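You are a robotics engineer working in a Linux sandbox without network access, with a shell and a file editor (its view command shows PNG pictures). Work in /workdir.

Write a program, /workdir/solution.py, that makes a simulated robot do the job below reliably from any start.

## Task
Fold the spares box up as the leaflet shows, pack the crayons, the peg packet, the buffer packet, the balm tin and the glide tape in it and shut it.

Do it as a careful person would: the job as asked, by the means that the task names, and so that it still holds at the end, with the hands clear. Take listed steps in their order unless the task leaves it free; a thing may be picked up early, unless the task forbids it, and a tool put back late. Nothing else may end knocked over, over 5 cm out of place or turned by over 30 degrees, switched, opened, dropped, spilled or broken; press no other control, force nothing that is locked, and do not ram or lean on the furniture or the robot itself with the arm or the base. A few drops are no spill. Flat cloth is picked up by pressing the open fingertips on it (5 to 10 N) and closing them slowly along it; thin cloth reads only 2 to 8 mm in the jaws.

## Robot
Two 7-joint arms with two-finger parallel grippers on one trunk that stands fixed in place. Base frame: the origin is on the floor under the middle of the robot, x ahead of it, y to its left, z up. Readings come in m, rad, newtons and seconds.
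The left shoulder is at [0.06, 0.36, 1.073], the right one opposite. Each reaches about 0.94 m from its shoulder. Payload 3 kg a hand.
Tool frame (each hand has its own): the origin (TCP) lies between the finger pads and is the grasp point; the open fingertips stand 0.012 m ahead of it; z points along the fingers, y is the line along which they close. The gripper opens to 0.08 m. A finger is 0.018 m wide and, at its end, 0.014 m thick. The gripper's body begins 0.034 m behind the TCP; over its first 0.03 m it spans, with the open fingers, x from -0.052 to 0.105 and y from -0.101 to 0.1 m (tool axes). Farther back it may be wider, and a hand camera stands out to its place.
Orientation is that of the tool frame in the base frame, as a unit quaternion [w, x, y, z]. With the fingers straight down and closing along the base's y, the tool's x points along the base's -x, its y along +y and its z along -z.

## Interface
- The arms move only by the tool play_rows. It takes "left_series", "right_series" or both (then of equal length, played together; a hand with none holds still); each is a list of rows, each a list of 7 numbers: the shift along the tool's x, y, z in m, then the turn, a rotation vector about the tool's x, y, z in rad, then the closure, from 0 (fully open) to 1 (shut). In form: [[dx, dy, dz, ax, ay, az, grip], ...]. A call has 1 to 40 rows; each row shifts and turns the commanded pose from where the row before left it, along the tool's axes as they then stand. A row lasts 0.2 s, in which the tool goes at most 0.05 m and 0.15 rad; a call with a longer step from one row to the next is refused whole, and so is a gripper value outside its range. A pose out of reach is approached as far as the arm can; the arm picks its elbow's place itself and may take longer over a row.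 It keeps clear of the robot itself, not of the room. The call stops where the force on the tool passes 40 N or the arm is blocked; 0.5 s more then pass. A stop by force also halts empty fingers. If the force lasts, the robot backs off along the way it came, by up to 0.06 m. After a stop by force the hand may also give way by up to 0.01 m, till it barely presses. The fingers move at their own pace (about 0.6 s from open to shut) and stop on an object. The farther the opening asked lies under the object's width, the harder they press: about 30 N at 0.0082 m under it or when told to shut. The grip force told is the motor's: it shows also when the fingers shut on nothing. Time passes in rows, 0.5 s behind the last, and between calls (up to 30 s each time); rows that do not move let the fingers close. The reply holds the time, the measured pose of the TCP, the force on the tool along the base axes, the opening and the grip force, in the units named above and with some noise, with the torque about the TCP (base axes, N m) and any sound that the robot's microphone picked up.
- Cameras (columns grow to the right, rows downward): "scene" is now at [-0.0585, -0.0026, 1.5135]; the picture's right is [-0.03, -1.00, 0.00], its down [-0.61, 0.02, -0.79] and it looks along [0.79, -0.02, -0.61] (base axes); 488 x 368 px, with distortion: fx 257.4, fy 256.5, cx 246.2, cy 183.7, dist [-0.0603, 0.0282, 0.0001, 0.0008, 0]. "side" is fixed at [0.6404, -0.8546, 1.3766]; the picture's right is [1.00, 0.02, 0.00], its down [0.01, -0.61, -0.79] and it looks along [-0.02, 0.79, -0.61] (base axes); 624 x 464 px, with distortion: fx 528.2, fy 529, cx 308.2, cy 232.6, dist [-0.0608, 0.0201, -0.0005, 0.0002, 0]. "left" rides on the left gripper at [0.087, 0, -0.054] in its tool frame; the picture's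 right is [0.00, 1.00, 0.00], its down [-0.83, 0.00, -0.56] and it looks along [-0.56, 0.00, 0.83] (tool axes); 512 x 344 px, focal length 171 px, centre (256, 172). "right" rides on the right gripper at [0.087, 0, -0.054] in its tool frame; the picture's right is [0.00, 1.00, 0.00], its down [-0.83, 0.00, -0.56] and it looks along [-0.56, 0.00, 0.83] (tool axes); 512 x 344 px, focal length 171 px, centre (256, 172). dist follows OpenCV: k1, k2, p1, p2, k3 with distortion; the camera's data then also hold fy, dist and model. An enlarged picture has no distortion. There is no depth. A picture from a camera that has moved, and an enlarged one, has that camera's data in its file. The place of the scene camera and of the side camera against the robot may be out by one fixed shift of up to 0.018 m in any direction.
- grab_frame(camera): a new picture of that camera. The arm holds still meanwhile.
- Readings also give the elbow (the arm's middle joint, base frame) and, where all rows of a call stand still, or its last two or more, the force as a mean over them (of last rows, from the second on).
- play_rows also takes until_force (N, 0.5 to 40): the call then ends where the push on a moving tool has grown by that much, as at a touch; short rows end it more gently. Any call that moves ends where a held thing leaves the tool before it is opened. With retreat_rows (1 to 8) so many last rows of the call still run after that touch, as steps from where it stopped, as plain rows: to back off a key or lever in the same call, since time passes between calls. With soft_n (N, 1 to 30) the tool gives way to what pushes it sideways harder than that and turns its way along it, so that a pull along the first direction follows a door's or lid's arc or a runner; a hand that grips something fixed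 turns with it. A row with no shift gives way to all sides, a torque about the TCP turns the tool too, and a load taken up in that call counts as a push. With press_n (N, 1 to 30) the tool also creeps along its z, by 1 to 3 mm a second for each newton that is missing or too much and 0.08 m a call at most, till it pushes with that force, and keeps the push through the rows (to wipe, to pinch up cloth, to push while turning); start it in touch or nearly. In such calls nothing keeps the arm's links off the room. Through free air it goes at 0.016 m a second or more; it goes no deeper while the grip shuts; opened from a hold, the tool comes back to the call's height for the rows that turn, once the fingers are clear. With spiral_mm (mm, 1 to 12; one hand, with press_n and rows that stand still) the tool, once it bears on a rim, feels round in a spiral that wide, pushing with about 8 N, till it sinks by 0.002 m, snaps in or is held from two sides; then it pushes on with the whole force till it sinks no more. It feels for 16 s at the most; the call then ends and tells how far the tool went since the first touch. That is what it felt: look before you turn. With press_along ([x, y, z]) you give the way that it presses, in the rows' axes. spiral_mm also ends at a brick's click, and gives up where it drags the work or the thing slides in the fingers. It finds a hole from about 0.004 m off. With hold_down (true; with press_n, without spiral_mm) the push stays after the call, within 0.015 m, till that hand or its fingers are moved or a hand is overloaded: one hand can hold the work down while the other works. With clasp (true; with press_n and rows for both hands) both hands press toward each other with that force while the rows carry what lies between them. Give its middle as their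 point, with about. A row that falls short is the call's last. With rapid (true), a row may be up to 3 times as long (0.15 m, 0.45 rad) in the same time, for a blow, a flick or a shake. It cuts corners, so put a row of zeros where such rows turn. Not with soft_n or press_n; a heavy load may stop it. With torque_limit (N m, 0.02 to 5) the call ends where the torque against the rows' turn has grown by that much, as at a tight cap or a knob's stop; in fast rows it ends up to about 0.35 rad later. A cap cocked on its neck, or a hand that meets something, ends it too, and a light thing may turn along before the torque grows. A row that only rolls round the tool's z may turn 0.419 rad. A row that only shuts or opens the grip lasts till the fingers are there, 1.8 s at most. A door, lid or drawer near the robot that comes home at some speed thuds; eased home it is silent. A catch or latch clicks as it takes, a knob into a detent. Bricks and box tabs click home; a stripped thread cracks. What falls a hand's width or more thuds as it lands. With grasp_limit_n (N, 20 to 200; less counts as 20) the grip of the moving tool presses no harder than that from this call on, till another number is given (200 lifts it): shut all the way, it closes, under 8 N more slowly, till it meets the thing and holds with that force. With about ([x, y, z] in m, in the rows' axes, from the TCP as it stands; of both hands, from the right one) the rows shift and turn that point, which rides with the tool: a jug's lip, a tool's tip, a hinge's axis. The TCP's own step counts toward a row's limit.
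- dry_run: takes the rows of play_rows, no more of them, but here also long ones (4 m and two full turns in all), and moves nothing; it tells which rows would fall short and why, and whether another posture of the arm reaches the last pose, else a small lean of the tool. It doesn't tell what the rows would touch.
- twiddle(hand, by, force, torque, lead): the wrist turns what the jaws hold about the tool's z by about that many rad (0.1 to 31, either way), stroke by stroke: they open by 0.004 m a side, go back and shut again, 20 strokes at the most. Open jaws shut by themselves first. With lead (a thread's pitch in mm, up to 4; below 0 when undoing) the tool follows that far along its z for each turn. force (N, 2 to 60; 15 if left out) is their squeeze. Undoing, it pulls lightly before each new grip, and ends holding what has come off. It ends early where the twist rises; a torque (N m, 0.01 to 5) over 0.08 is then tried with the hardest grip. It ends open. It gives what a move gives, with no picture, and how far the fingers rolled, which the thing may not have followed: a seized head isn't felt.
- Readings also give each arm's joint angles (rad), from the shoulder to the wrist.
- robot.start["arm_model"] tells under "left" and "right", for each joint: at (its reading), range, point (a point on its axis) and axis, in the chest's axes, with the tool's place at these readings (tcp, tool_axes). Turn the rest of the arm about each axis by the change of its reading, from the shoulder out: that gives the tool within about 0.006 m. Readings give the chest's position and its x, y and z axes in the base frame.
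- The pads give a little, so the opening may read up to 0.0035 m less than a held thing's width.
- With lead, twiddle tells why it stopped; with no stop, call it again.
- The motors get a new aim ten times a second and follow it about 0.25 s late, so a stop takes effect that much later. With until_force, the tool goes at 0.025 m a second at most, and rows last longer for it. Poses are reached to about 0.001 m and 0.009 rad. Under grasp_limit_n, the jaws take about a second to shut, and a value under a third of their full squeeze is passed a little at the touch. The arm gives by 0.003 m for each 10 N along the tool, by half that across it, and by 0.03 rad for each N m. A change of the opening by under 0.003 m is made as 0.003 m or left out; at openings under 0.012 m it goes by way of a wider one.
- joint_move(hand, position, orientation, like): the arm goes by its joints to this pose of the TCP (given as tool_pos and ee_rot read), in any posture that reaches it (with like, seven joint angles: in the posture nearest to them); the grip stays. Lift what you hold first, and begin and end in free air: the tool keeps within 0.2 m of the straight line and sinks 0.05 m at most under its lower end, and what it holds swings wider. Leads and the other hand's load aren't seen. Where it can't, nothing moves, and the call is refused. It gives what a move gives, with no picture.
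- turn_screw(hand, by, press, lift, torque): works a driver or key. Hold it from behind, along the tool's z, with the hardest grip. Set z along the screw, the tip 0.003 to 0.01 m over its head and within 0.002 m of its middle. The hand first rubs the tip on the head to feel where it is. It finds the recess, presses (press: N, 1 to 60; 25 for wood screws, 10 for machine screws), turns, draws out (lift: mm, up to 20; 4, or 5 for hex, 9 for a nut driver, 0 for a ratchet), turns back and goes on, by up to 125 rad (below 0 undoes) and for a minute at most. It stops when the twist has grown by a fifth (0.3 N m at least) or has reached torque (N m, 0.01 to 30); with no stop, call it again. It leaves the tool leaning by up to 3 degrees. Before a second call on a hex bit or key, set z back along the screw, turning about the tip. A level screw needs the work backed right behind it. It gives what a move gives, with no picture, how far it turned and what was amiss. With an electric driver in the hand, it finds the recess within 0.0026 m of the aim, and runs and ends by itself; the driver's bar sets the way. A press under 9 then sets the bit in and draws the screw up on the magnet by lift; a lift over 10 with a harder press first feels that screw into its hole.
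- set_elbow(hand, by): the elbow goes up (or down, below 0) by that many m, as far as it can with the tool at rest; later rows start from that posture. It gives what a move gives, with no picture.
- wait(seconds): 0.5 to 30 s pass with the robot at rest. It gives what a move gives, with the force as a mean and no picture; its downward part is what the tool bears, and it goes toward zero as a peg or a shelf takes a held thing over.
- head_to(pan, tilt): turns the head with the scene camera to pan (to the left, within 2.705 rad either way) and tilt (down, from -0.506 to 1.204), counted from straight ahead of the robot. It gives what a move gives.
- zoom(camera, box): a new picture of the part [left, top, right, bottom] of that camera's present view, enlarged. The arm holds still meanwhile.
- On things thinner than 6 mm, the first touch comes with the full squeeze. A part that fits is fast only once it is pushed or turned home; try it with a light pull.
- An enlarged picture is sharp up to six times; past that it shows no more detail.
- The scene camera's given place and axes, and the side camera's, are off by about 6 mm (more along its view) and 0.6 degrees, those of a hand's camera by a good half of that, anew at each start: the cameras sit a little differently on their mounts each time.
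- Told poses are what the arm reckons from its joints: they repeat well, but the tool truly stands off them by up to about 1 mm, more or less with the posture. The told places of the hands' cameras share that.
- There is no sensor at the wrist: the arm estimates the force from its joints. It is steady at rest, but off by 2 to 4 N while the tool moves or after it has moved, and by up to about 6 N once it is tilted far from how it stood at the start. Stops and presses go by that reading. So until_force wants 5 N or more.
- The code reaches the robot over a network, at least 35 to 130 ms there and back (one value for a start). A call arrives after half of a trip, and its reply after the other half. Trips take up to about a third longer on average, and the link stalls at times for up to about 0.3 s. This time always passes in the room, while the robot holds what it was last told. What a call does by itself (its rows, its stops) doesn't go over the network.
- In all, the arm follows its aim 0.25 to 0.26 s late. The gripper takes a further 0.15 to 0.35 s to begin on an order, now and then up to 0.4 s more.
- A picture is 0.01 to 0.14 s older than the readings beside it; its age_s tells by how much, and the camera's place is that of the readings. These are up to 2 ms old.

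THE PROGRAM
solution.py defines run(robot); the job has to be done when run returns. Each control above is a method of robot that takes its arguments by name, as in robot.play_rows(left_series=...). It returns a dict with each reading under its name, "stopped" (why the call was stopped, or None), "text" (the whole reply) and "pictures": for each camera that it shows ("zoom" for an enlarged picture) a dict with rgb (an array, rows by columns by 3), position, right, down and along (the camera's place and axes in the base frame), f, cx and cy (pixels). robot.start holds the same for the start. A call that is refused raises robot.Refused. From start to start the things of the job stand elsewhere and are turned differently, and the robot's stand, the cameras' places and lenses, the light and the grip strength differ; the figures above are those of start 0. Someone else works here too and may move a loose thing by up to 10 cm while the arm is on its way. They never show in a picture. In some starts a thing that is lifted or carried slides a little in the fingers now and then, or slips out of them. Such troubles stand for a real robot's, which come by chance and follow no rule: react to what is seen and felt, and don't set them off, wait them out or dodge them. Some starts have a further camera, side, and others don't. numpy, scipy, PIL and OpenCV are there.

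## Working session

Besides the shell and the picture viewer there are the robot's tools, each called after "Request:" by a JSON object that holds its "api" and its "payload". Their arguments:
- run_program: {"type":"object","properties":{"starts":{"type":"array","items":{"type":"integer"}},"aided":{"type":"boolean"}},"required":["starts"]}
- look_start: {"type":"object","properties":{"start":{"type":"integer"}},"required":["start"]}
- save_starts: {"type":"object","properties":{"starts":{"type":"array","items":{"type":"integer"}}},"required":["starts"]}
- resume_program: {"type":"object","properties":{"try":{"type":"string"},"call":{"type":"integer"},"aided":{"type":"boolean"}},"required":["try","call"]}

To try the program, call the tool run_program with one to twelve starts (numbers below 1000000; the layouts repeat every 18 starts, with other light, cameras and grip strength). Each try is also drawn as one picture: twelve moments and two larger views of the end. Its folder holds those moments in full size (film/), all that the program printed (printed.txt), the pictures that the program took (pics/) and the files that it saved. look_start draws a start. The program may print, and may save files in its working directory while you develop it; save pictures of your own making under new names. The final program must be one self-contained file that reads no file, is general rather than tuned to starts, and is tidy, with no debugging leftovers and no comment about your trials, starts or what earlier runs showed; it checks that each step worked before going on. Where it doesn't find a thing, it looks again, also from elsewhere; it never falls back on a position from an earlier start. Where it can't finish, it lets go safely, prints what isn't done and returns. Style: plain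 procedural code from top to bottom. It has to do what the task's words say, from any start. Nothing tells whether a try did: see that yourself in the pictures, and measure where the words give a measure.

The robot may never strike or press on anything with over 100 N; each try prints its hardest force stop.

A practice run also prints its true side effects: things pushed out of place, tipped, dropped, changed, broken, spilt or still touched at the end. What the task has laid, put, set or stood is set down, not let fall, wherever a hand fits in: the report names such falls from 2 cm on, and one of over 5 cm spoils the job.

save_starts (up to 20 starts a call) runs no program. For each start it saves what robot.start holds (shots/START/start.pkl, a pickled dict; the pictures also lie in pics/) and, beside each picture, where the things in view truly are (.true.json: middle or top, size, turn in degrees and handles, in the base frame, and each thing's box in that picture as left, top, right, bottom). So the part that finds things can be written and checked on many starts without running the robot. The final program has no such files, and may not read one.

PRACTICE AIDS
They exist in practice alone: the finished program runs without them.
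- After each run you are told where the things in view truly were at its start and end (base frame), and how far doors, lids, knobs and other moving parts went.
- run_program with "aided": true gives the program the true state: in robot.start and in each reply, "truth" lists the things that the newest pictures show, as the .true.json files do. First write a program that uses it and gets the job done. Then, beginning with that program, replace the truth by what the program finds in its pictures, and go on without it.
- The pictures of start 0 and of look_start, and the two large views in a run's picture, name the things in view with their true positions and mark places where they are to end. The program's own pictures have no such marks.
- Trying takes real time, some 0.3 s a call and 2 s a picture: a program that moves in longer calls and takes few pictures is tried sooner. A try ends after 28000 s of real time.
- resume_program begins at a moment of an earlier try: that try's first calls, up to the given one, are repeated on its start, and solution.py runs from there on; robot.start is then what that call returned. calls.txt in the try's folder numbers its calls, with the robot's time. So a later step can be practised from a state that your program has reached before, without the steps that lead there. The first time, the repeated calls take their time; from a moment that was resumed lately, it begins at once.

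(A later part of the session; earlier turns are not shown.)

Request:
{"api": "run_program", "payload": {"starts": [1,5,6,7,8,9], "aided": true}}

```text
start 1: the program ran to its end; ended at 1110 s after 578 calls; force stops 0; side effects: none; picture: runs/090_start1/film.png
truly, at the start (base frame, m): spares box middle [0.689, -0.085, 0.741], turned -9.0 degrees; crayons middle [0.694, 0.361, 0.749], turned -16.0 degrees; spares box inside top [0.69, -0.083, 0.743], turned -9.0 degrees; peg packet middle [0.845, 0.332, 0.75], turned -101.0 degrees; buffer packet middle [0.605, -0.398, 0.749], turned -88.0 degrees; balm tin middle [0.724, -0.396, 0.75], turned -78.0 degrees; glide tape middle [0.859, -0.374, 0.749], turned -84.0 degrees; spares box left lid wing middle [0.615, 0.153, 0.741], turned to 0.0 degrees (shut 90.0, open 0.0); spares box left back ear middle [0.587, 0.045, 0.741], turned to 0.0 degrees (shut 90.0, open 0.0); spares box lid middle [0.725, 0.131, 0.741], turned to 0.0 degrees (shut 90.0, open 0.0); spares box lid flap middle [0.742, 0.232, 0.741], turned to 0.0 degrees (shut 90.0, open 0.0); spares box left front ear middle [0.551, -0.176, 0.741], turned to -0.0 degrees (shut 90.0, open 0.0); spares box back wall middle [0.708, 0.026, 0.741], turned to -0.0 degrees (shut 90.0, open 0.0); spares box left side middle [0.569, -0.065, 0.741], turned to 0.0 degrees (shut 90.0, open 0.0); spares box inner wall middle [0.662, -0.252, 0.741], turned to -0.0 degrees (shut 90.0, open 0.0); spares box wall top middle [0.666, -0.224, 0.741], turned to -0.0 degrees (shut 90.0, open 0.0)
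truly, at the end (base frame, m): spares box middle [0.647, -0.122, 0.741], turned 1.0 degrees; crayons middle [0.608, -0.066, 0.752], turned 1.0 degrees; spares box inside top [0.647, -0.12, 0.743], turned 1.0 degrees; peg packet middle [0.687, -0.067, 0.753], turned -179.0 degrees; buffer packet middle [0.648, -0.147, 0.752], turned -89.0 degrees; balm tin middle [0.592, -0.137, 0.753], turned -77.0 degrees; glide tape middle [0.703, -0.136, 0.752], turned -87.0 degrees; spares box wall top middle [0.648, -0.205, 0.793], turned to 80.0 degrees (shut 90.0, open 0.0); spares box lid flap middle [0.648, -0.197, 0.771], turned to 87.2 degrees (shut 90.0, open 0.0); spares box front wall middle [0.648, -0.208, 0.767], turned to 89.5 degrees (shut 90.0, open 0.0); spares box inner wall middle [0.648, -0.201, 0.769], turned to 99.1 degrees (shut 90.0, open 0.0); spares box right front ear middle [0.715, -0.204, 0.766], turned to 89.6 degrees (shut 90.0, open 0.0); spares box left front ear middle [0.581, -0.206, 0.767], turned to 89.6 degrees (shut 90.0, open 0.0); spares box lid middle [0.647, -0.114, 0.792], turned to 92.5 degrees (shut 90.0, open 0.0); spares box back wall middle [0.646, -0.034, 0.767], turned to 87.5 degrees (shut 90.0, open 0.0); spares box right lid wing middle [0.74, -0.117, 0.773], turned to 89.0 degrees (shut 90.0, open 0.0)
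truly, parts that move: spares box left lid wing turns from 90 (shut) to 0 (open) degrees: 0 at the start, 0 to 149.8 on the way, 89.2 at the end; spares box left back ear turns from 90 (shut) to 0 (open) degrees: 0 at the start, -38.8 to 145.7 on the way, 89.4 at the end; spares box lid turns from 90 (shut) to 0 (open) degrees: 0 at the start, 0 to 92.5 on the way, 92.5 at the end; spares box lid flap turns from 90 (shut) to 0 (open) degrees: 0 at the start, 0 to 136.1 on the way, 87.2 at the end; spares box left front ear turns from 90 (shut) to 0 (open) degrees: -0 at the start, -38.9 to 145.4 on the way, 89.6 at the end; spares box back wall turns from 90 (shut) to 0 (open) degrees: -0 at the start, -0.1 to 90.5 on the way, 87.5 at the end; spares box left side turns from 90 (shut) to 0 (open) degrees: 0 at the start, 0 to 149.4 on the way, 89.8 at the end; spares box inner wall turns from 90 (shut) to 0 (open) degrees: -0 at the start, -0 to 109.8 on the way, 99.1 at the end
Broke off while packing the glide tape: the glide tape is not in the jaws

start 5: the program ran to its end; ended at 1001 s after 490 calls; force stops 0; side effects: none; picture: runs/090_start5/film.png
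truly, at the start (base frame, m): spares box middle [0.726, -0.127, 0.741], turned 12.0 degrees; crayons middle [0.643, 0.333, 0.749], turned -36.0 degrees; spares box inside top [0.726, -0.126, 0.743], turned 12.0 degrees; peg packet middle [0.83, 0.302, 0.75], turned -84.0 degrees; buffer packet middle [0.633, -0.42, 0.749], turned -123.0 degrees; balm tin middle [0.726, -0.42, 0.75], turned -57.0 degrees; glide tape middle [0.836, -0.411, 0.749], turned -99.0 degrees; spares box left lid wing middle [0.571, 0.068, 0.741], turned to 0.0 degrees (shut 90.0, open 0.0); spares box lid flap middle [0.66, 0.188, 0.741], turned to 0.0 degrees (shut 90.0, open 0.0); spares box lid middle [0.681, 0.087, 0.741], turned to 0.0 degrees (shut 90.0, open 0.0); spares box left back ear middle [0.584, -0.043, 0.741], turned to 0.0 degrees (shut 90.0, open 0.0); spares box back wall middle [0.703, -0.017, 0.741], turned to -0.0 degrees (shut 90.0, open 0.0); spares box right lid wing middle [0.79, 0.114, 0.741], turned to 0.0 degrees (shut 90.0, open 0.0); spares box left side middle [0.607, -0.152, 0.741], turned to 0.0 degrees (shut 90.0, open 0.0); spares box right back ear middle [0.823, 0.007, 0.741], turned to 0.0 degrees (shut 90.0, open 0.0)
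truly, at the end (base frame, m): spares box middle [0.588, -0.133, 0.742], turned -5.0 degrees; crayons middle [0.643, 0.333, 0.749], turned -36.0 degrees; spares box inside top [0.588, -0.131, 0.743], turned -5.0 degrees; peg packet middle [0.83, 0.302, 0.75], turned -84.0 degrees; buffer packet middle [0.633, -0.42, 0.749], turned -123.0 degrees; balm tin middle [0.726, -0.42, 0.75], turned -57.0 degrees; glide tape middle [0.836, -0.411, 0.749], turned -99.0 degrees; spares box wall top middle [0.58, -0.216, 0.793], turned to 79.6 degrees (shut 90.0, open 0.0); spares box right front ear middle [0.647, -0.222, 0.767], turned to 89.6 degrees (shut 90.0, open 0.0); spares box inner wall middle [0.581, -0.212, 0.769], turned to 99.4 degrees (shut 90.0, open 0.0); spares box front wall middle [0.58, -0.219, 0.767], turned to 89.5 degrees (shut 90.0, open 0.0); spares box lid middle [0.608, 0.085, 0.741], turned to -0.0 degrees (shut 90.0, open 0.0); spares box right lid wing middle [0.718, 0.079, 0.749], turned to 21.0 degrees (shut 90.0, open 0.0); spares box right side middle [0.684, -0.142, 0.767], turned to 90.1 degrees (shut 90.0, open 0.0); spares box lid flap middle [0.617, 0.187, 0.742], turned to 0.1 degrees (shut 90.0, open 0.0); spares box left front ear middle [0.514, -0.21, 0.766], turned to 89.6 degrees (shut 90.0, open 0.0)
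truly, parts that move: spares box left lid wing turns from 90 (shut) to 0 (open) degrees: 0 at the start, 0 to 0.1 on the way, 0 at the end; spares box lid flap turns from 90 (shut) to 0 (open) degrees: 0 at the start, 0 to 0.1 on the way, 0.1 at the end; spares box lid turns from 90 (shut) to 0 (open) degrees: 0 at the start, 0 to 1.9 on the way, -0 at the end; spares box left back ear turns from 90 (shut) to 0 (open) degrees: 0 at the start, -41.5 to 145.3 on the way, 80.3 at the end; spares box back wall turns from 90 (shut) to 0 (open) degrees: -0 at the start, -0.7 to 1.4 on the way, -0 at the end; spares box right lid wing turns from 90 (shut) to 0 (open) degrees: 0 at the start, 0 to 46.7 on the way, 21 at the end; spares box left side turns from 90 (shut) to 0 (open) degrees: 0 at the start, 0 to 150 on the way, 91.5 at the end; spares box right back ear turns from 90 (shut) to 0 (open) degrees: 0 at the start, -35.9 to 145.8 on the way, 81.5 at the end
Broke off while folding the back ears: the box is not where it was
Broke off while folding the back ears: the box is not where it was
Broke off while folding the back ears: the box is not where it was
Broke off while folding the back ears: the box is not where it was
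Not done: folding the back ears did not work

start 6: the program ran to its end; ended at 1150 s after 594 calls; force stops 0; side effects: none; picture: runs/090_start6/film.png
truly, at the start (base frame, m): spares box middle [0.7, -0.055, 0.741], turned 5.0 degrees; crayons middle [0.644, 0.359, 0.749], turned -25.0 degrees; spares box inside top [0.7, -0.053, 0.743], turned 5.0 degrees; peg packet middle [0.885, 0.285, 0.75], turned -98.0 degrees; buffer packet middle [0.591, -0.348, 0.749], turned -82.0 degrees; balm tin middle [0.792, -0.304, 0.75], turned -82.0 degrees; glide tape middle [0.831, -0.409, 0.749], turned -64.0 degrees; spares box left lid wing middle [0.571, 0.158, 0.741], turned to 0.0 degrees (shut 90.0, open 0.0); spares box lid middle [0.683, 0.164, 0.741], turned to 0.0 degrees (shut 90.0, open 0.0); spares box left back ear middle [0.57, 0.047, 0.741], turned to 0.0 degrees (shut 90.0, open 0.0); spares box back wall middle [0.691, 0.057, 0.741], turned to -0.0 degrees (shut 90.0, open 0.0); spares box lid flap middle [0.675, 0.266, 0.741], turned to 0.0 degrees (shut 90.0, open 0.0); spares box right lid wing middle [0.794, 0.176, 0.741], turned to 0.0 degrees (shut 90.0, open 0.0); spares box right back ear middle [0.813, 0.066, 0.741], turned to 0.0 degrees (shut 90.0, open 0.0); spares box left side middle [0.578, -0.065, 0.741], turned to 0.0 degrees (shut 90.0, open 0.0); spares box right side middle [0.822, -0.045, 0.741], turned to 0.0 degrees (shut 90.0, open 0.0)
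truly, at the end (base frame, m): spares box middle [0.648, -0.063, 0.741], turned 1.0 degrees; crayons middle [0.607, -0.005, 0.752], turned 1.0 degrees; spares box inside top [0.648, -0.061, 0.743], turned 1.0 degrees; peg packet middle [0.686, -0.006, 0.753], turned -179.0 degrees; buffer packet middle [0.647, -0.085, 0.752], turned -89.0 degrees; balm tin middle [0.591, -0.075, 0.753], turned -81.0 degrees; glide tape middle [0.703, -0.076, 0.752], turned -61.0 degrees; spares box wall top middle [0.649, -0.146, 0.793], turned to 80.7 degrees (shut 90.0, open 0.0); spares box lid flap middle [0.649, -0.137, 0.784], turned to 90.3 degrees (shut 90.0, open 0.0); spares box front wall middle [0.649, -0.149, 0.767], turned to 89.5 degrees (shut 90.0, open 0.0); spares box inner wall middle [0.649, -0.142, 0.769], turned to 98.4 degrees (shut 90.0, open 0.0); spares box right front ear middle [0.716, -0.145, 0.767], turned to 89.6 degrees (shut 90.0, open 0.0); spares box left front ear middle [0.582, -0.147, 0.767], turned to 89.6 degrees (shut 90.0, open 0.0); spares box lid middle [0.648, -0.055, 0.799], turned to 88.2 degrees (shut 90.0, open 0.0); spares box right lid wing middle [0.74, -0.058, 0.78], turned to 88.2 degrees (shut 90.0, open 0.0); spares box back wall middle [0.646, 0.025, 0.767], turned to 87.2 degrees (shut 90.0, open 0.0)
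truly, parts that move: spares box left lid wing turns from 90 (shut) to 0 (open) degrees: 0 at the start, 0 to 149.4 on the way, 88.9 at the end; spares box lid turns from 90 (shut) to 0 (open) degrees: 0 at the start, -0.1 to 92.4 on the way, 88.2 at the end; spares box left back ear turns from 90 (shut) to 0 (open) degrees: 0 at the start, -32.6 to 145.3 on the way, 89.4 at the end; spares box back wall turns from 90 (shut) to 0 (open) degrees: -0 at the start, -0.3 to 90.5 on the way, 87.2 at the end; spares box lid flap turns from 90 (shut) to 0 (open) degrees: 0 at the start, 0 to 136.5 on the way, 90.3 at the end; spares box right lid wing turns from 90 (shut) to 0 (open) degrees: 0 at the start, 0 to 148.4 on the way, 88.2 at the end; spares box right back ear turns from 90 (shut) to 0 (open) degrees: 0 at the start, -34.4 to 146.9 on the way, 89.6 at the end; spares box left side turns from 90 (shut) to 0 (open) degrees: 0 at the start, 0 to 147.9 on the way, 89.8 at the end
Broke off while packing the glide tape: the glide tape is not in the jaws

start 7: the program ran to its end; ended at 1245 s after 645 calls; force stops 2, the hardest at 40 N; side effects: none; picture: runs/090_start7/film.png
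truly, at the start (base frame, m): spares box middle [0.701, -0.063, 0.741], turned -11.0 degrees; crayons middle [0.607, 0.269, 0.749], turned 17.0 degrees; spares box inside top [0.701, -0.062, 0.743], turned -11.0 degrees; peg packet middle [0.769, 0.369, 0.75], turned -107.0 degrees; buffer packet middle [0.581, -0.399, 0.749], turned -119.0 degrees; balm tin middle [0.734, -0.379, 0.75], turned -53.0 degrees; glide tape middle [0.845, -0.39, 0.749], turned -103.0 degrees; spares box left back ear middle [0.602, 0.069, 0.741], turned to 0.0 degrees (shut 90.0, open 0.0); spares box left lid wing middle [0.633, 0.176, 0.741], turned to 0.0 degrees (shut 90.0, open 0.0); spares box left side middle [0.581, -0.041, 0.741], turned to 0.0 degrees (shut 90.0, open 0.0); spares box back wall middle [0.722, 0.047, 0.741], turned to -0.0 degrees (shut 90.0, open 0.0); spares box inner wall middle [0.669, -0.23, 0.741], turned to -0.0 degrees (shut 90.0, open 0.0); spares box lid middle [0.742, 0.152, 0.741], turned to 0.0 degrees (shut 90.0, open 0.0); spares box wall top middle [0.675, -0.202, 0.741], turned to -0.0 degrees (shut 90.0, open 0.0); spares box left front ear middle [0.56, -0.151, 0.741], turned to -0.0 degrees (shut 90.0, open 0.0); spares box front wall middle [0.68, -0.174, 0.741], turned to -0.0 degrees (shut 90.0, open 0.0)
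truly, at the end (base frame, m): spares box middle [0.646, -0.118, 0.741], turned 0.0 degrees; crayons middle [0.606, -0.061, 0.752], turned 0.0 degrees; spares box inside top [0.646, -0.117, 0.743], turned 0.0 degrees; peg packet middle [0.683, -0.062, 0.753], turned -180.0 degrees; buffer packet middle [0.646, -0.143, 0.752], turned -90.0 degrees; balm tin middle [0.59, -0.134, 0.753], turned -54.0 degrees; glide tape middle [0.701, -0.134, 0.752], turned -104.0 degrees; spares box wall top middle [0.647, -0.202, 0.793], turned to 80.1 degrees (shut 90.0, open 0.0); spares box lid flap middle [0.647, -0.193, 0.78], turned to 89.4 degrees (shut 90.0, open 0.0); spares box front wall middle [0.647, -0.205, 0.767], turned to 89.5 degrees (shut 90.0, open 0.0); spares box inner wall middle [0.647, -0.198, 0.769], turned to 99.0 degrees (shut 90.0, open 0.0); spares box right front ear middle [0.714, -0.201, 0.767], turned to 89.6 degrees (shut 90.0, open 0.0); spares box left front ear middle [0.58, -0.202, 0.767], turned to 89.6 degrees (shut 90.0, open 0.0); spares box lid middle [0.646, -0.111, 0.797], turned to 89.6 degrees (shut 90.0, open 0.0); spares box right lid wing middle [0.739, -0.114, 0.777], turned to 89.3 degrees (shut 90.0, open 0.0); spares box back wall middle [0.646, -0.03, 0.767], turned to 87.3 degrees (shut 90.0, open 0.0)
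truly, parts that move: spares box left back ear turns from 90 (shut) to 0 (open) degrees: 0 at the start, -45 to 146.5 on the way, 89.5 at the end; spares box left lid wing turns from 90 (shut) to 0 (open) degrees: 0 at the start, 0 to 148.6 on the way, 88.4 at the end; spares box left side turns from 90 (shut) to 0 (open) degrees: 0 at the start, 0 to 150.8 on the way, 90.5 at the end; spares box back wall turns from 90 (shut) to 0 (open) degrees: -0 at the start, -0.1 to 90.5 on the way, 87.3 at the end; spares box inner wall turns from 90 (shut) to 0 (open) degrees: -0 at the start, -0 to 103.7 on the way, 99 at the end; spares box lid turns from 90 (shut) to 0 (open) degrees: 0 at the start, -0.1 to 92.4 on the way, 89.6 at the end; spares box wall top turns from 90 (shut) to 0 (open) degrees: -0 at the start, -0.1 to 98.4 on the way, 80.1 at the end; spares box left front ear turns from 90 (shut) to 0 (open) degrees: -0 at the start, -42.5 to 146.2 on the way, 89.6 at the end
Broke off while folding the far side: stopped in row 4 (right hand): the force on the tool passed its limit at 40 N (the readings are from after the stop); the commanded pose is now the measured one
Broke off while folding the near side: stopped in row 34 (left hand): the force on the tool passed its limit at 40 N (the readings are from after the stop); the commanded pose is now the measured one
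Broke off while packing the crayons: stopped in row 3 (left hand): the held thing left the tool; the commanded pose is now the measured one

start 8: the program ran to its end; ended at 1146 s after 620 calls; force stops 0; side effects: none; picture: runs/090_start8/film.png
truly, at the start (base frame, m): spares box middle [0.689, -0.125, 0.741], turned 0.0 degrees; crayons middle [0.798, 0.3, 0.749], turned 0.0 degrees; spares box inside top [0.689, -0.123, 0.743], turned 0.0 degrees; peg packet middle [0.828, 0.232, 0.75], turned -95.0 degrees; buffer packet middle [0.6, -0.415, 0.749], turned -76.0 degrees; balm tin middle [0.716, -0.412, 0.75], turned -80.0 degrees; glide tape middle [0.825, -0.359, 0.749], turned -87.0 degrees; spares box left lid wing middle [0.576, 0.098, 0.741], turned to 0.0 degrees (shut 90.0, open 0.0); spares box left front ear middle [0.567, -0.237, 0.741], turned to -0.0 degrees (shut 90.0, open 0.0); spares box inner wall middle [0.689, -0.294, 0.741], turned to -0.0 degrees (shut 90.0, open 0.0); spares box left back ear middle [0.566, -0.013, 0.741], turned to 0.0 degrees (shut 90.0, open 0.0); spares box wall top middle [0.689, -0.266, 0.741], turned to -0.0 degrees (shut 90.0, open 0.0); spares box front wall middle [0.689, -0.237, 0.741], turned to -0.0 degrees (shut 90.0, open 0.0); spares box lid middle [0.688, 0.095, 0.741], turned to 0.0 degrees (shut 90.0, open 0.0); spares box left side middle [0.566, -0.125, 0.741], turned to 0.0 degrees (shut 90.0, open 0.0); spares box lid flap middle [0.687, 0.197, 0.741], turned to 0.0 degrees (shut 90.0, open 0.0)
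truly, at the end (base frame, m): spares box middle [0.645, -0.117, 0.741], turned 1.0 degrees; crayons middle [0.605, -0.061, 0.752], turned 1.0 degrees; spares box inside top [0.645, -0.115, 0.743], turned 1.0 degrees; peg packet middle [0.683, -0.061, 0.753], turned -180.0 degrees; buffer packet middle [0.644, -0.141, 0.752], turned -90.0 degrees; balm tin middle [0.588, -0.132, 0.753], turned -79.0 degrees; glide tape middle [0.701, -0.132, 0.752], turned -87.0 degrees; spares box wall top middle [0.646, -0.201, 0.793], turned to 79.9 degrees (shut 90.0, open 0.0); spares box lid flap middle [0.646, -0.192, 0.787], turned to 90.6 degrees (shut 90.0, open 0.0); spares box front wall middle [0.646, -0.204, 0.767], turned to 89.5 degrees (shut 90.0, open 0.0); spares box inner wall middle [0.646, -0.197, 0.769], turned to 99.2 degrees (shut 90.0, open 0.0); spares box right front ear middle [0.714, -0.2, 0.767], turned to 89.6 degrees (shut 90.0, open 0.0); spares box lid middle [0.645, -0.109, 0.8], turned to 87.5 degrees (shut 90.0, open 0.0); spares box left front ear middle [0.579, -0.201, 0.767], turned to 89.6 degrees (shut 90.0, open 0.0); spares box right lid wing middle [0.738, -0.114, 0.781], turned to 88.9 degrees (shut 90.0, open 0.0); spares box back wall middle [0.645, -0.029, 0.767], turned to 87.1 degrees (shut 90.0, open 0.0)
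truly, parts that move: spares box left lid wing turns from 90 (shut) to 0 (open) degrees: 0 at the start, 0 to 148.3 on the way, 88.4 at the end; spares box left front ear turns from 90 (shut) to 0 (open) degrees: -0 at the start, -43 to 146.4 on the way, 89.6 at the end; spares box inner wall turns from 90 (shut) to 0 (open) degrees: -0 at the start, -0 to 105.3 on the way, 99.2 at the end; spares box left back ear turns from 90 (shut) to 0 (open) degrees: 0 at the start, -45.3 to 145.7 on the way, 89.5 at the end; spares box wall top turns from 90 (shut) to 0 (open) degrees: -0 at the start, -0.1 to 98.3 on the way, 79.9 at the end; spares box front wall turns from 90 (shut) to 0 (open) degrees: -0 at the start, -0.2 to 90.5 on the way, 89.5 at the end; spares box lid turns from 90 (shut) to 0 (open) degrees: 0 at the start, 0 to 92.7 on the way, 87.5 at the end; spares box left side turns from 90 (shut) to 0 (open) degrees: 0 at the start, 0 to 150.9 on the way, 90.7 at the end
Broke off while packing the crayons: the fingers have met something beside the crayons
Broke off while packing the balm tin: stopped in row 7 (right hand): the held thing left the tool; the commanded pose is now the measured one

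start 9: the program ran to its end; ended at 1125 s after 613 calls; force stops 0; side effects: none; picture: runs/090_start9/film.png
truly, at the start (base frame, m): spares box middle [0.683, -0.064, 0.741], turned 4.0 degrees; crayons middle [0.683, 0.358, 0.749], turned 14.0 degrees; spares box inside top [0.683, -0.062, 0.743], turned 4.0 degrees; peg packet middle [0.802, 0.342, 0.75], turned -105.0 degrees; buffer packet middle [0.617, -0.389, 0.749], turned -123.0 degrees; balm tin middle [0.727, -0.374, 0.75], turned -72.0 degrees; glide tape middle [0.89, -0.404, 0.749], turned -72.0 degrees; spares box inner wall middle [0.695, -0.233, 0.741], turned to -0.0 degrees (shut 90.0, open 0.0); spares box left lid wing middle [0.555, 0.15, 0.741], turned to 0.0 degrees (shut 90.0, open 0.0); spares box lid flap middle [0.659, 0.257, 0.741], turned to 0.0 degrees (shut 90.0, open 0.0); spares box lid middle [0.667, 0.155, 0.741], turned to 0.0 degrees (shut 90.0, open 0.0); spares box wall top middle [0.693, -0.205, 0.741], turned to -0.0 degrees (shut 90.0, open 0.0); spares box left front ear middle [0.569, -0.185, 0.741], turned to -0.0 degrees (shut 90.0, open 0.0); spares box front wall middle [0.691, -0.176, 0.741], turned to -0.0 degrees (shut 90.0, open 0.0); spares box left back ear middle [0.553, 0.039, 0.741], turned to 0.0 degrees (shut 90.0, open 0.0); spares box back wall middle [0.675, 0.048, 0.741], turned to -0.0 degrees (shut 90.0, open 0.0)
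truly, at the end (base frame, m): spares box middle [0.646, -0.12, 0.741], turned 1.0 degrees; crayons middle [0.606, -0.064, 0.752], turned 1.0 degrees; spares box inside top [0.646, -0.118, 0.743], turned 1.0 degrees; peg packet middle [0.684, -0.065, 0.753], turned -179.0 degrees; buffer packet middle [0.646, -0.141, 0.752], turned -90.0 degrees; balm tin middle [0.591, -0.135, 0.753], turned -72.0 degrees; glide tape middle [0.702, -0.135, 0.752], turned -72.0 degrees; spares box wall top middle [0.647, -0.203, 0.793], turned to 79.8 degrees (shut 90.0, open 0.0); spares box lid flap middle [0.647, -0.195, 0.775], turned to 88.2 degrees (shut 90.0, open 0.0); spares box front wall middle [0.647, -0.207, 0.767], turned to 89.5 degrees (shut 90.0, open 0.0); spares box inner wall middle [0.647, -0.2, 0.769], turned to 99.3 degrees (shut 90.0, open 0.0); spares box right front ear middle [0.714, -0.202, 0.767], turned to 89.6 degrees (shut 90.0, open 0.0); spares box left front ear middle [0.58, -0.204, 0.767], turned to 89.6 degrees (shut 90.0, open 0.0); spares box lid middle [0.646, -0.113, 0.794], turned to 91.3 degrees (shut 90.0, open 0.0); spares box right lid wing middle [0.738, -0.115, 0.774], turned to 89.0 degrees (shut 90.0, open 0.0); spares box back wall middle [0.645, -0.032, 0.767], turned to 87.4 degrees (shut 90.0, open 0.0)
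truly, parts that move: spares box inner wall turns from 90 (shut) to 0 (open) degrees: -0 at the start, -0 to 110 on the way, 99.3 at the end; spares box left lid wing turns from 90 (shut) to 0 (open) degrees: 0 at the start, 0 to 148.5 on the way, 88.3 at the end; spares box lid flap turns from 90 (shut) to 0 (open) degrees: 0 at the start, 0 to 136.9 on the way, 88.2 at the end; spares box lid turns from 90 (shut) to 0 (open) degrees: 0 at the start, -0.1 to 92.6 on the way, 91.3 at the end; spares box wall top turns from 90 (shut) to 0 (open) degrees: -0 at the start, -0.1 to 98.4 on the way, 79.8 at the end; spares box left front ear turns from 90 (shut) to 0 (open) degrees: -0 at the start, -43.2 to 145.6 on the way, 89.6 at the end; spares box front wall turns from 90 (shut) to 0 (open) degrees: -0 at the start, -0.1 to 90.5 on the way, 89.5 at the end; spares box left back ear turns from 90 (shut) to 0 (open) degrees: 0 at the start, -44 to 145.5 on the way, 89.5 at the end
```

```bash
cd /workdir && for s in 1 5 6 7 8 9; do echo == $s; grep -E "walk_tabs|seat_tabs" runs/090_start$s/log.txt | sed -E 's/q\[[^]]*\]//g; s/  +/ /g; s/\[ /[/g; s/\. / /g; s/\.\]/]/g; s/stopped in row.*hand\): //; s/the held thing.*/HL/; s/>nudge//' | awk '/walk/{w++; next} {s++; l=$0} END{print w, s, l}' | cut -c1-150; done; ./M 'STEP|SEE|^!|PRINT|FAILED|None|CHECK' 190 | sed 's/q\[[^]]*\]//g' | awk '/== runs\/090_start5/{p=1} /== runs\/090_start6/{p=0} p' | tail -42
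```

```text
== 1
7 1 !#290 roll_front_wall>seat_tabs R z11.6 w9.3 F [2 2 -1] [-1 -2 1] h2=80.0 tab -80.17/1.92 heard: click, click
== 5
8 1 !#293 roll_front_wall>seat_tabs R z12.9 w9.4 F [-2 -1 -3] [-1 -1 4] h2=79.8 tab -80.17/1.94 heard: click, click
== 6
7 1 !#290 roll_front_wall>seat_tabs R z12.1 w9.4 F [-2 0 0] [-1 0 5] h2=80.6 tab -80.16/1.86 heard: click, click
== 7
6 1 !#351 roll_front_wall>seat_tabs R z12.6 w9.3 F [1 -0 1] [-2 1 4] h2=80.0 tab -80.17/1.93 heard: click, click
== 8
7 1 !#291 roll_front_wall>seat_tabs R z12.9 w9.3 F [2 -0 0] [2 2 1] h2=79.7 tab -80.17/1.95 heard: click, click
== 9
9 1 !#294 roll_front_wall>seat_tabs R z13.5 w9.4 F [-0 -0 1] [1 1 5] h2=79.7 tab -80.17/1.95 heard: click, click
SEE #226 True 584/596 6s [ 598. -120.4 3.5] err[-1.9 -1.4 -0.1] sN=88 sF=89 eNf=87 eFf=87 eNb=86(-3) eFb=86 wF=21 in=79
STEP lifting the front wall #226
CHECK right lead_box 291 325
SEE #241 True 596/611 1s [ 570.1 -119.8 1.7] err[-2.1 -1.1 -0.1] sN=88 sF=89 eNf=87 eFf=87 eNb=86(-3) eFb=86(-3) wF=21 in=51
CHECK left hold 369 377
CHECK right start_front_wall 231 304
SEE #267 True 579/590 2s [ 570.3 -119.2 1.6] err[-2. -0.9 -0.1] sN=88 sF=88 eNf=87 eFf=87(-3) eNb=86(-3) eFb=86(-3) h1=45 wF=21 in=52
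STEP rolling the front wall in #267
CHECK left hold 267 270
CHECK right roll_front_wall 236 309
!#293 roll_front_wall>seat_tabs R z12.9 w9.4  F [-2. -1. -3.] [-1. -1. 4.] h2=79.8 tab -80.17/1.94 heard: click, click
SEE #302 True 657/689 2s [ 568.9 -120. 1.7] err[-0.8 -1.2 0.1] sN=91 sF=90 eNf=90 eFf=90 eNb=79(-4) eFb=82 h1=90(+4) h2=80 h3=100 wF=21 in=50
STEP folding the back ears #302
CHECK right lead_box 221 319
SEE #317 True 660/691 1s [ 597.6 -121.1 2.3] err[-1.1 -1.2 0. ] sN=91 sF=90 eNf=90 eFf=90 eNb=79(-3) eFb=82 h1=90(+4) h2=80 h3=100 wF=21 in=79
CHECK right hold 308 338
CHECK left fold_ear 269 281
CHECK left fold_ear 11 280
PRINT Broke off while folding the back ears: the box is not where it was
SEE #349 True 542/548 12s [ 558.4 -154.3 -20.3] err[-2.7 -1.1 -0.1] sN=91 sF=90 eNf=90 eFf=90 eNb=69(-3) eFb=82(-3) h1=90(+4) h2=80 h3=100 wF=21 in=40
CHECK right lead_box 267 316
SEE #364 True 654/697 1s [ 597.8 -118.8 1.9] err[-0.9 -1.4 0.2] sN=91 sF=90 eNf=90 eFf=90 eNb=70(-3) eFb=82 h1=90(+4) h2=80 h3=99 wF=21 in=79
CHECK right hold 307 338
CHECK left fold_ear 298 302
CHECK left fold_ear 24 282
PRINT Broke off while folding the back ears: the box is not where it was
SEE #396 True 564/594 6s [ 586.5 -135.5 -5.7] err[-0.7 -1.4 0.2] sN=91 sF=90 eNf=90 eFf=90 eNb=80(-4) eFb=82 h1=90(+4) h2=80 h3=99 wF=21 in=68
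CHECK right lead_box 221 317
SEE #411 True 659/691 1s [ 597.8 -120.3 2. ] err[-1. -1. 0.1] sN=91 sF=90 eNf=90 eFf=90 eNb=80(-4) eFb=82 h1=90(+3) h2=80 h3=99 wF=21 in=79
CHECK right hold 306 337
CHECK left fold_ear 253 279
CHECK left fold_ear 27 283
PRINT Broke off while folding the back ears: the box is not where it was
SEE #443 True 566/596 6s [ 588.7 -133. -3.6] err[-0.7 -1.4 0.2] sN=92 sF=90 eNf=90 eFf=90 eNb=82(-4) eFb=82 h1=90(+4) h2=80 h3=99 wF=21 in=70
CHECK right lead_box 219 320
SEE #458 True 662/696 1s [ 598. -120.7 2.4] err[-0.6 -1.2 0.2] sN=92 sF=90 eNf=90 eFf=90 eNb=82(-4) eFb=82 h1=90(+4) h2=80 h3=99 wF=21 in=79
CHECK right hold 306 336
CHECK left fold_ear 258 274
CHECK left fold_ear 27 279
PRINT Broke off while folding the back ears: the box is not where it was
SEE #490 True 565/595 6s [ 587. -134.5 -5. ] err[-0.8 -1.4 0.2] sN=92 sF=90 eNf=90 eFf=90 eNb=80(-4) eFb=82 h1=90(+4) h2=80 h3=99 wF=21 in=68
PRINT Not done: folding the back ears did not work
```

```bash
cd /workdir && for s in 1 5 6 7 8 9; do echo == $s; grep -A6 -E "heard: click" runs/090_start$s/log.txt | head -1 >/dev/null; awk '/STEP rolling/{p=1} p&&/eNb|eFb/{print} /STEP folding the back/{if(p) exit}' runs/090_start$s/log.txt | grep -v STEP | sed -E 's/q\[[^]]*\]//g; s/  +/ /g; s/\[ /[/g; s/\. / /g; s/\.\]/]/g; s/SEE.*sN/SEE sN/' | cut -c1-130; done; ./N 090_start5 288 297 150 | sed 's/q\[[^]]*\]//g'
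```

```text
== 1
.#288 roll_front_wall L z46.6 w79.2 F [4 3 14] [-1 -2 4] eFb99 eNb99
.#289 roll_front_wall L z58.4 w80.1 F [0 1 -0] [-1 -1 4] eNb86 eFb87
SEE sN=91 sF=92 eNf=90 eFf=90 eNb=84(-3) eFb=87 h1=90(+4) h2=80 h3=99 wF=22 in=53
== 5
.#277 approach>hover R z148.0 w33.7 F [-1 0 14] [-1 0 1] eFb84
.#279 roll_front_wall R z46.5 w33.7 F [-2 1 15] [-2 1 2] eNb84
.#291 roll_front_wall L z45.6 w78.4 F [2 1 14] [-2 -2 6] eNb98 eFb97
.#292 roll_front_wall L z56.5 w80.1 F [-0 -0 -3] [-2 -1 5] eNb86 eFb86
SEE sN=91 sF=90 eNf=90 eFf=90 eNb=79(-4) eFb=82 h1=90(+4) h2=80 h3=100 wF=21 in=50
== 6
.#273 roll_front_wall>hold L z45.9 w78.0 F [-1 2 16] [-1 1 1] eFb86
.#278 roll_front_wall R z86.6 w33.8 F [-2 3 15] [-1 -3 0] eNb84 h182
.#288 roll_front_wall L z45.6 w78.0 F [0 2 14] [-1 -2 5] eFb99 eNb97
.#289 roll_front_wall L z57.0 w79.9 F [-2 1 -0] [-1 -0 5] eNb86 eFb87
SEE sN=89 sF=90 eNf=90 eFf=90 eNb=83 eFb=87(-3) h1=90(+4) h2=81 h3=98 wF=22 in=52
== 7
.#333 roll_front_wall>hold L z47.9 w79.0 F [1 0 10] [0 -1 0] eFb86
.#334 roll_front_wall>hold L z46.5 w78.4 F [1 0 15] [0 -0 -0] eNb86
.#340 roll_front_wall R z86.3 w34.2 F [2 2 17] [-1 0 -1] eFb84 h182
.#349 roll_front_wall L z45.7 w78.4 F [3 2 14] [-1 -2 4] eNb100 eFb100
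.#350 roll_front_wall L z57.1 w79.7 F [2 0 -1] [-1 -2 4] eNb87 eFb87
SEE sN=89 sF=91 eNf=90 eFf=90 eNb=85 eFb=86(-3) h1=90(+4) h2=80 h3=99 wF=22 in=51
== 8
.#289 roll_front_wall L z45.8 w78.9 F [2 2 16] [1 -1 4] eNb103 eFb102
.#290 roll_front_wall L z57.0 w80.0 F [0 0 1] [1 0 4] eNb86 eFb87
SEE sN=89 sF=91 eNf=90 eFf=90 eNb=82 eFb=84 h1=90(+4) h2=80 h3=99 wF=21 in=50
== 9
.#277 approach>hover R z147.8 w33.8 F [-0 2 16] [2 0 -1] eNb84
.#292 roll_front_wall L z46.0 w78.1 F [3 2 14] [2 -3 6] eNb100 eFb102
.#293 roll_front_wall L z57.7 w79.9 F [-0 1 -0] [-0 -0 8] eNb86 eFb86
SEE sN=91 sF=92 eNf=90 eFf=90 eNb=81(-3) eFb=84 h1=90(+4) h2=80 h3=99 wF=21 in=50
.#288 walk_tabs>nudge R z14.1 w16.3  F [-1 0 14] [-2 -3 7] h2=75.7 tab -70.64/3.44
.#289 walk_tabs>nudge R z14.2 w13.3  F [-1 0 12] [-4 -4 6] h2=71.0 tab -74.38/3.31
.#290 walk_tabs>nudge R z13.9 w9.9  F [-2 0 14] [-2 -2 5] h2=69.3 tab -78.87/3.13
.#291 roll_front_wall L z45.6 w78.4  F [2 1 14] [-2 -2 6] eNb98 eFb97
.#292 roll_front_wall L z56.5 w80.1  F [-0 -0 -3] [-2 -1 5] eNb86 eFb86
!#293 roll_front_wall>seat_tabs R z12.9 w9.4  F [-2 -1 -3] [-1 -1 4] h2=79.8 tab -80.17/1.94 heard: click, click
.#294 roll_front_wall R z12.8 w30.4  F [-2 -0 -3] [-1 -1 1] 
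.#295 roll_front_wall R z71.4 w30.4  F [-2 -1 -3] [-0 0 0] 
```

```bash
cd /workdir && for s in 1 6 8; do echo == $s; awk '/STEP shutting/{p=1} p' runs/090_start$s/log.txt | grep -v STEP | sed -E 's/q\[[^]]*\]//g; s/  +/ /g; s/\[ /[/g; s/\. / /g; s/\.\]/]/g; s/SEE(.*)err.*h4/SEE\1 h4/' | grep -E "h4|h5|fl[0-9]|wait" | tail -9 | cut -c1-150; done; for s in 1 6 7 8 9; do grep SEE runs/090_start$s/log.txt | sed -E 's/.*h3=[^ ]* //' | tail -3 | tr '\n' '|'; echo; done
```

```text
== 1
.#554 shut_box>shut_lid L z75.8 w0.0 F [3 1 4] [1 -0 -0] h573
.#555 shut_box>shut_lid R z65.9 w59.7 F [4 3 3] [0 -3 0] fl103
.#556 shut_box>shut_lid L z69.3 w0.0 R z61.8 w59.7 F [2 2 2] [1 -2 0] fl98 h580
.#557 shut_box>shut_lid R z141.7 w59.7 F [2 2 1] [1 0 -1] fl95 eNb90 eFb90
.#558 shut_box>shut_lid L z54.2 w0.0 F [-1 2 9] [1 -0 -0] h592 fl88
.#559 shut_lid>wait F [-1 3 9] [1 -0 -0] 
.#560 shut_box>shut_lid L z64.3 w0.0 F [2 1 -0] [1 -0 -0] h488
SEE #567 True 664/719 6s [574.2 -121.4 0.8]  h4=88 h5=92(-4) fl=87 wN=89 wF=89 in=53
SEE #578 True 861/911 1s [648 -122.2 0.4]  h4=88 h5=92 fl=87 wN=89 wF=89 in=127
== 6
.#571 shut_box>shut_lid R z65.7 w59.8 F [-3 2 1] [-0 -4 2] fl104
.#572 shut_box>shut_lid L z69.8 w0.0 R z62.0 w59.8 F [-2 2 2] [-1 -2 2] fl101 h577
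.#573 shut_box>shut_lid R z141.1 w59.8 F [-2 2 2] [-1 0 1] fl96 eNb90 eFb90
.#574 shut_box>shut_lid L z53.4 w0.0 F [-4 2 11] [-1 0 1] h592 fl88
.#575 shut_lid>wait F [-4 2 11] [-1 0 1] 
SEE #583 True 784/861 6s [574.1 -65.6 0.8]  h4=90(-3) h5=92(+3) fl=88 wN=89 wF=88(+3) in=53
.#588 shut_box>push_back R z22.1 w79.7 F [-2 2 1] [-0 0 1] h588
.#592 viewpoints>hover L z207.3 w80.0 F [-2 1 -1] [1 2 2] h487
SEE #594 True 665/716 1s [648.3 -65.8 0.7]  h4=87(-3) h5=88(+4) fl=90 wN=89 wF=88(+3) in=127
== 8
.#597 shut_box>shut_lid R z65.4 w58.9 F [0 2 1] [2 -4 -2] fl102
.#598 shut_box>shut_lid L z69.5 w0.0 R z62.0 w58.9 F [1 2 3] [2 -1 -1] fl99 h580
.#599 shut_box>shut_lid R z141.6 w58.9 F [1 1 2] [2 -1 -4] fl95 eNb90 eFb90
.#600 shut_box>shut_lid L z53.8 w0.0 F [1 2 10] [2 -1 -4] h592 fl88
.#601 shut_lid>wait F [1 1 10] [2 -1 -4] 
SEE #609 True 785/847 6s [576.6 -118.7 0.5]  h4=90 h5=93 fl=88 wN=88 wF=89 in=56
.#614 shut_box>push_back R z22.5 w80.0 F [1 -2 -0] [-1 0 -2] h588 fl91
.#618 viewpoints>hover L z207.6 w80.0 F [2 1 0] [3 0 -2] h487
SEE #620 True 680/716 1s [646.3 -116 0.3]  h4=87 h5=88 fl=91 wN=88 wF=89 in=125
fl=81 wN=89 wF=89 in=50|h4=88 h5=92(-4) fl=87 wN=89 wF=89 in=53|h4=88 h5=92 fl=87 wN=89 wF=89 in=127|
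fl=80(+3) wN=89 wF=88(+3) in=49|h4=90(-3) h5=92(+3) fl=88 wN=89 wF=88(+3) in=53|h4=87(-3) h5=88(+4) fl=90 wN=89 wF=88(+3) in=127|
fl=80 wN=88 wF=89 in=51|h4=90 h5=92 fl=88 wN=88 wF=89 in=55|h4=87 h5=90 fl=89 wN=88 wF=89 in=127|
fl=80 wN=88 wF=89 in=51|h4=90 h5=93 fl=88 wN=88 wF=89 in=56|h4=87 h5=88 fl=91 wN=88 wF=89 in=125|
fl=80 wN=88 wF=89 in=50|h4=88 h5=92 fl=88 wN=88 wF=89 in=52|h4=87 h5=91 fl=88 wN=88 wF=89 in=126|
```

```bash
cd /workdir && grep -E "SEE|^!|PRINT|STEP" runs/090_start7/log.txt | sed -E 's/ STATE.*//; s/q\[[^]]*\]//g; s/  +/ /g; s/the force on the tool passed its limit/F/; s/\(the readings.*//' | head -22 | cut -c1-170; n=$(grep -E "^!" runs/090_start7/log.txt | head -2 | sed -E 's/!#([0-9]+).*/\1/'); for k in $n; do ./N 090_start7 $((k-6)) $((k+4)) 170 | sed -E 's/\(the readings.*//'; echo; done
```

```text
SEE #28 True 646/678 0s [700.5 -63.1 -10.8] err[-0.7 0.3 -0. ] 
STEP starting the far creases #28
SEE #48 True 611/611 0s [ 602.6 -116.2 0. ] err[-0.8 0.4 -0.1] in=83
SEE #72 True 572/572 6s [ 609.9 -115.5 1.3] err[-0.8 0.5 -0.1] sF=24(+3) wF=22 in=90
STEP folding the far side #72
!#81 slide>drag_blank L z4.6 w0.0 R z4.6 w10.2 F [ 2. -1. 3.] [-1. 1. 0.] stopped in row 4 (right hand): F at 40 N 
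PRINT Broke off while folding the far side: stopped in row 4 (right hand): F at 40 N 
SEE #93 True 500/501 2s [ 611.2 -115.8 1.4] err[-0.3 0.4 -0. ] sF=24 wF=22 in=91
SEE #113 True 489/489 0s [ 600.9 -119.6 1.8] err[-0.2 0.1 -0.1] sF=24 wF=22 in=81
SEE #142 True 507/509 2s [ 598.8 -119.2 1.7] err[-0.5 0.5 -0.1] sF=88 eFf=-14(-3) eFb=-16 wF=22 in=79
STEP folding the near side #142
!#156 fold_near_side>fold_near R z30.5 w0.0 F [ 2. -1. -1.] [-2. -0. 2.] sN132 stopped in row 34 (left hand): F at 40 N 
PRINT Broke off while folding the near side: stopped in row 34 (left hand): F at 40 N 
SEE #167 True 644/650 2s [ 623.9 -118.9 6. ] err[-0.4 0.2 -0. ] sN=74 sF=88 eFf=-14(-4) eFb=-16 wF=22 in=104
SEE #182 True 595/601 1s [ 600.7 -119.8 1.5] err[-0.3 0.4 -0.1] sN=74 sF=88 eFf=-14(-3) eFb=-16 wF=22 in=81
SEE #210 True 636/642 2s [ 602.4 -118.7 2.5] err[-0.4 0.6 -0.1] sN=90 sF=88 eNf=-22 eFf=-14(-3) eNb=-23 eFb=-16 wF=22 in=82
STEP folding the front ears #210
SEE #248 True 600/616 6s [ 601.7 -118.1 2.5] err[-0.3 0.3 -0.1] sN=90 sF=88 eNf=87 eFf=87 eNb=-23 eFb=-16 wF=22 in=82
STEP folding the back ears #248
SEE #286 True 585/597 6s [ 601.7 -118.9 2.4] err[-0.4 0.5 -0.1] sN=89 sF=88 eNf=87 eFf=87 eNb=87 eFb=87 wF=22 in=82
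STEP lifting the front wall #286
SEE #301 True 606/619 1s [ 572.8 -119.6 1.5] err[-0.4 0.5 -0.1] sN=89 sF=89 eNf=87 eFf=87 eNb=87 eFb=87 wF=22 in=53
.#76 hover>grip R z207.9 w0.0 q[10 22 0 103 2 67 8] F [1 0 2] [-0 0 -1] 
.#77 approach>hover R z147.8 w0.0 q[24 19 -5 121 18 38 -86] F [1 1 2] [-0 -0 -1] 
CHECK right drag_blank 254 295
.#79 slide>drag_blank L z61.5 w0.0 q[26 31 -2 118 21 28 -83] R z61.3 w0.0 q[21 30 -2 120 22 29 -91] F [1 1 2] [-1 0 1] 
.#80 slide>drag_blank L z14.3 w0.0 q[26 37 -1 116 24 24 -85] R z13.3 w0.0 q[20 36 0 118 24 24 -92] F [1 0 3] [0 -0 -1] 
!#81 slide>drag_blank L z4.6 w0.0 q[26 39 -1 116 24 23 -86] R z4.6 w10.2 q[20 37 0 118 24 23 -93] F [2 -1 3] [-1 1 0] stopped in row 4 (right hand): F at 40 N (the readin
PRINT Broke off while folding the far side: stopped in row 4 (right hand): F at 40 N 
.#82 back_off>grip R z4.5 w24.0 q[20 37 0 118 24 23 -93] F [2 -1 2] [-1 1 0] 
.#83 back_off R z58.8 w24.0 q[20 30 -1 121 21 28 -91] F [2 -1 2] [-0 0 -0] 
.#84 back_off>grip L z4.6 w14.1 q[26 39 -1 116 24 23 -86] F [2 -1 2] [-0 0 -0] 
.#85 back_off L z58.3 w14.1 q[26 31 -2 119 22 28 -84] F [0 -1 -2] [0 0 -0] 

.#151 fold_near>hold L z15.5 w69.4 q[38 52 1 86 -8 37 -133] F [0 0 0] [-1 2 -1] 
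.#152 fold_near>hold L z6.7 w69.4 q[39 54 0 85 -7 37 -134] F [1 0 1] [-0 2 -1] 
.#153 fold_near>hold L z3.9 w69.4 q[39 54 0 85 -7 36 -134] F [-1 2 13] [-0 2 -1] 
.#154 fold_near>hold L z3.8 w69.4 q[39 54 0 85 -7 36 -134] F [-0 1 19] [-0 2 -1] 
.#155 fold_near>hold L z3.8 w69.4 q[39 54 0 85 -7 36 -134] F [1 1 22] [0 2 -1] 
!#156 fold_near_side>fold_near R z30.5 w0.0 q[14 26 11 136 -153 33 -190] F [2 -1 -1] [-2 -0 2] sN132 stopped in row 34 (left hand): F at 40 N 
PRINT Broke off while folding the near side: stopped in row 34 (left hand): F at 40 N 
.#157 back_off>grip L z4.3 w79.4 q[39 54 0 85 -7 36 -134] F [1 -1 -1] [-2 0 2] 
.#158 back_off L z58.2 w79.4 q[38 47 1 89 -8 39 -133] F [-0 -0 -0] [-2 -0 2] 
.#159 back_off>grip R z30.4 w13.8 q[14 26 11 136 -152 33 -190] F [-0 -0 -0] [-1 0 2] 
.#160 back_off R z65.5 w14.1 q[15 16 12 145 -150 32 -190] F [-0 -0 -0] [-1 -1 -1] sN74
```

```bash
cd /workdir && for s in 1 5 6 7 8 9; do echo == $s; grep -E "drag_blank" runs/090_start$s/log.txt | grep -v CHECK | sed -E 's/q\[[^]]*\]//g; s/  +/ /g; s/\[ /[/g; s/\. / /g; s/\.\]/]/g; s/slide>drag_blank//; s/stopped.*/STOP/' | awk 'NR%6==3||NR%6==4||/STOP/' | cut -c1-100|head -4;  grep -E "fold_near_side>fold_near" runs/090_start$s/log.txt | sed -E 's/q\[[^]]*\]//g; s/  +/ /g; s/\[ /[/g; s/\. / /g; s/\.\]/]/g; s/stopped.*/STOP/'| sed -n 2p | cut -c1-120; done; ./N 090_start7 186 200 150 | sed -E 's/q\[[^]]*\]//g'; ls runs/090_start7/film
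```

```text
== 1
.#37  L z4.8 w0.0 R z4.6 w0.0 F [-3 2 8] [-4 -1 9] 
.#38  L z4.6 w0.0 R z4.9 w0.0 F [6 4 10] [4 1 9] 
.#81  L z4.7 w0.0 R z4.9 w0.0 F [-2 4 10] [-4 -1 10] 
.#82  L z4.9 w0.0 R z4.6 w0.0 F [5 4 9] [3 1 9] 
.#135 fold_near_side>fold_near R z26.5 w0.0 F [8 2 21] [-16 -3 5] sN141 eNf-12 eNb-12
== 5
.#37  L z4.2 w0.0 R z4.2 w0.0 F [-4 -0 6] [-3 0 10] 
.#38  L z4.2 w0.0 R z4.4 w0.0 F [2 -0 4] [2 -1 9] 
.#81  L z4.1 w0.0 R z4.0 w0.0 F [-3 0 6] [-5 0 11] 
.#82  L z4.1 w0.0 R z4.5 w0.0 F [-3 -1 7] [3 -0 9] 
.#135 fold_near_side>fold_near R z26.7 w0.0 F [4 1 19] [-12 -1 3] sN140 eNf-9 eNb-9
== 6
.#37  L z4.0 w0.0 R z4.4 w0.0 F [-4 1 8] [-4 -2 11] 
.#38  L z4.2 w0.0 R z4.4 w0.0 F [3 2 9] [4 -2 8] 
.#81  L z4.1 w0.0 R z4.4 w0.0 F [-4 2 9] [-6 -1 11] 
.#82  L z4.2 w0.0 R z4.4 w0.0 F [-2 3 7] [5 1 8] 
.#135 fold_near_side>fold_near R z27.0 w0.0 F [5 3 19] [-17 -4 6] sN141 eNf-11 eNb-11
== 7
.#37  L z4.4 w0.0 R z4.2 w0.0 F [-5 1 11] [-3 -1 7] 
.#38  L z4.6 w0.0 R z4.4 w0.0 F [7 3 9] [0 2 8] 
!#81  L z4.6 w0.0 R z4.6 w10.2 F [2 -1 3] [-1 1 0] STOP
.#100  L z61.6 w0.0 R z61.2 w0.0 F [0 2 1] [-1 -1 -0] 
!#156 fold_near_side>fold_near R z30.5 w0.0 F [2 -1 -1] [-2 -0 2] sN132 STOP
== 8
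.#37  L z4.5 w0.0 R z4.8 w0.0 F [-2 2 9] [-3 0 9] 
.#38  L z4.4 w0.0 R z5.0 w0.0 F [5 0 8] [6 -2 7] 
.#81  L z4.2 w0.0 R z4.7 w0.0 F [-2 1 11] [-3 0 12] 
.#82  L z4.3 w0.0 R z4.8 w0.0 F [4 1 10] [6 1 7] 
.#135 fold_near_side>fold_near R z27.3 w0.0 F [7 1 22] [-16 -2 4] sN141 eNf-11 eNb-11
== 9
.#37  L z4.3 w0.0 R z4.6 w0.0 F [-4 1 10] [-2 -2 10] 
.#38  L z4.5 w0.0 R z4.7 w0.0 F [2 4 7] [4 2 9] 
.#81  L z4.3 w0.0 R z4.9 w0.0 F [-4 2 12] [-2 -1 11] 
.#82  L z4.4 w0.0 R z4.8 w0.0 F [-1 4 10] [7 0 9] 
.#135 fold_near_side>fold_near R z26.9 w0.0 F [5 1 20] [-12 -4 6] sN140 eNf-10 eNb-9
.#187 fold_near_side>fold_near R z-28.7 w0.0  F [-0 0 1] [-0 2 -2] 
.#188 hover>grip L z247.9 w69.4  F [-0 0 1] [-0 2 -2] 
.#189 approach>hover L z147.6 w69.4  F [2 1 1] [0 1 -2] 
CHECK left hold 279 307
.#191 fold_near>hold L z15.5 w69.4  F [2 -0 2] [0 1 -2] 
.#192 fold_near>hold L z6.0 w69.4  F [1 -0 2] [0 1 -2] 
.#193 fold_near>hold L z4.0 w69.4  F [-1 1 14] [0 1 -2] 
.#194 fold_near>hold L z3.9 w69.4  F [-1 1 20] [0 1 -2] 
.#195 fold_near>hold L z3.9 w69.4  F [0 1 23] [0 1 -2] 
.#196 fold_near_side>fold_near R z26.2 w0.0  F [6 -1 20] [-15 -2 5] sN141 eNf-12 eNb-12
.#197 fold_near>crease_for R z24.1 w0.0  F [7 -2 19] [-16 -4 8] sN146 eNf-24 eNb-23
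.#198 fold_near>crease_for R z23.1 w0.0  F [7 -0 20] [-16 -4 11] sN148 eNf-30 eNb-30
.#199 crease_for>wait F [6 -1 20] [-14 -4 7] sN151 eNf-42 eNb-45
.#200 fold_near_side>fold_near R z24.5 w0.0  F [5 0 21] [-1 1 -2] sN90 eNf-22 eNb-23
00_0s.png
01_44s.png
02_83s.png
03_147s.png
04_212s.png
05_302s.png
06_426s.png
07_586s.png
08_772s.png
09_950s.png
10_1112s.png
11_1245s.png
```

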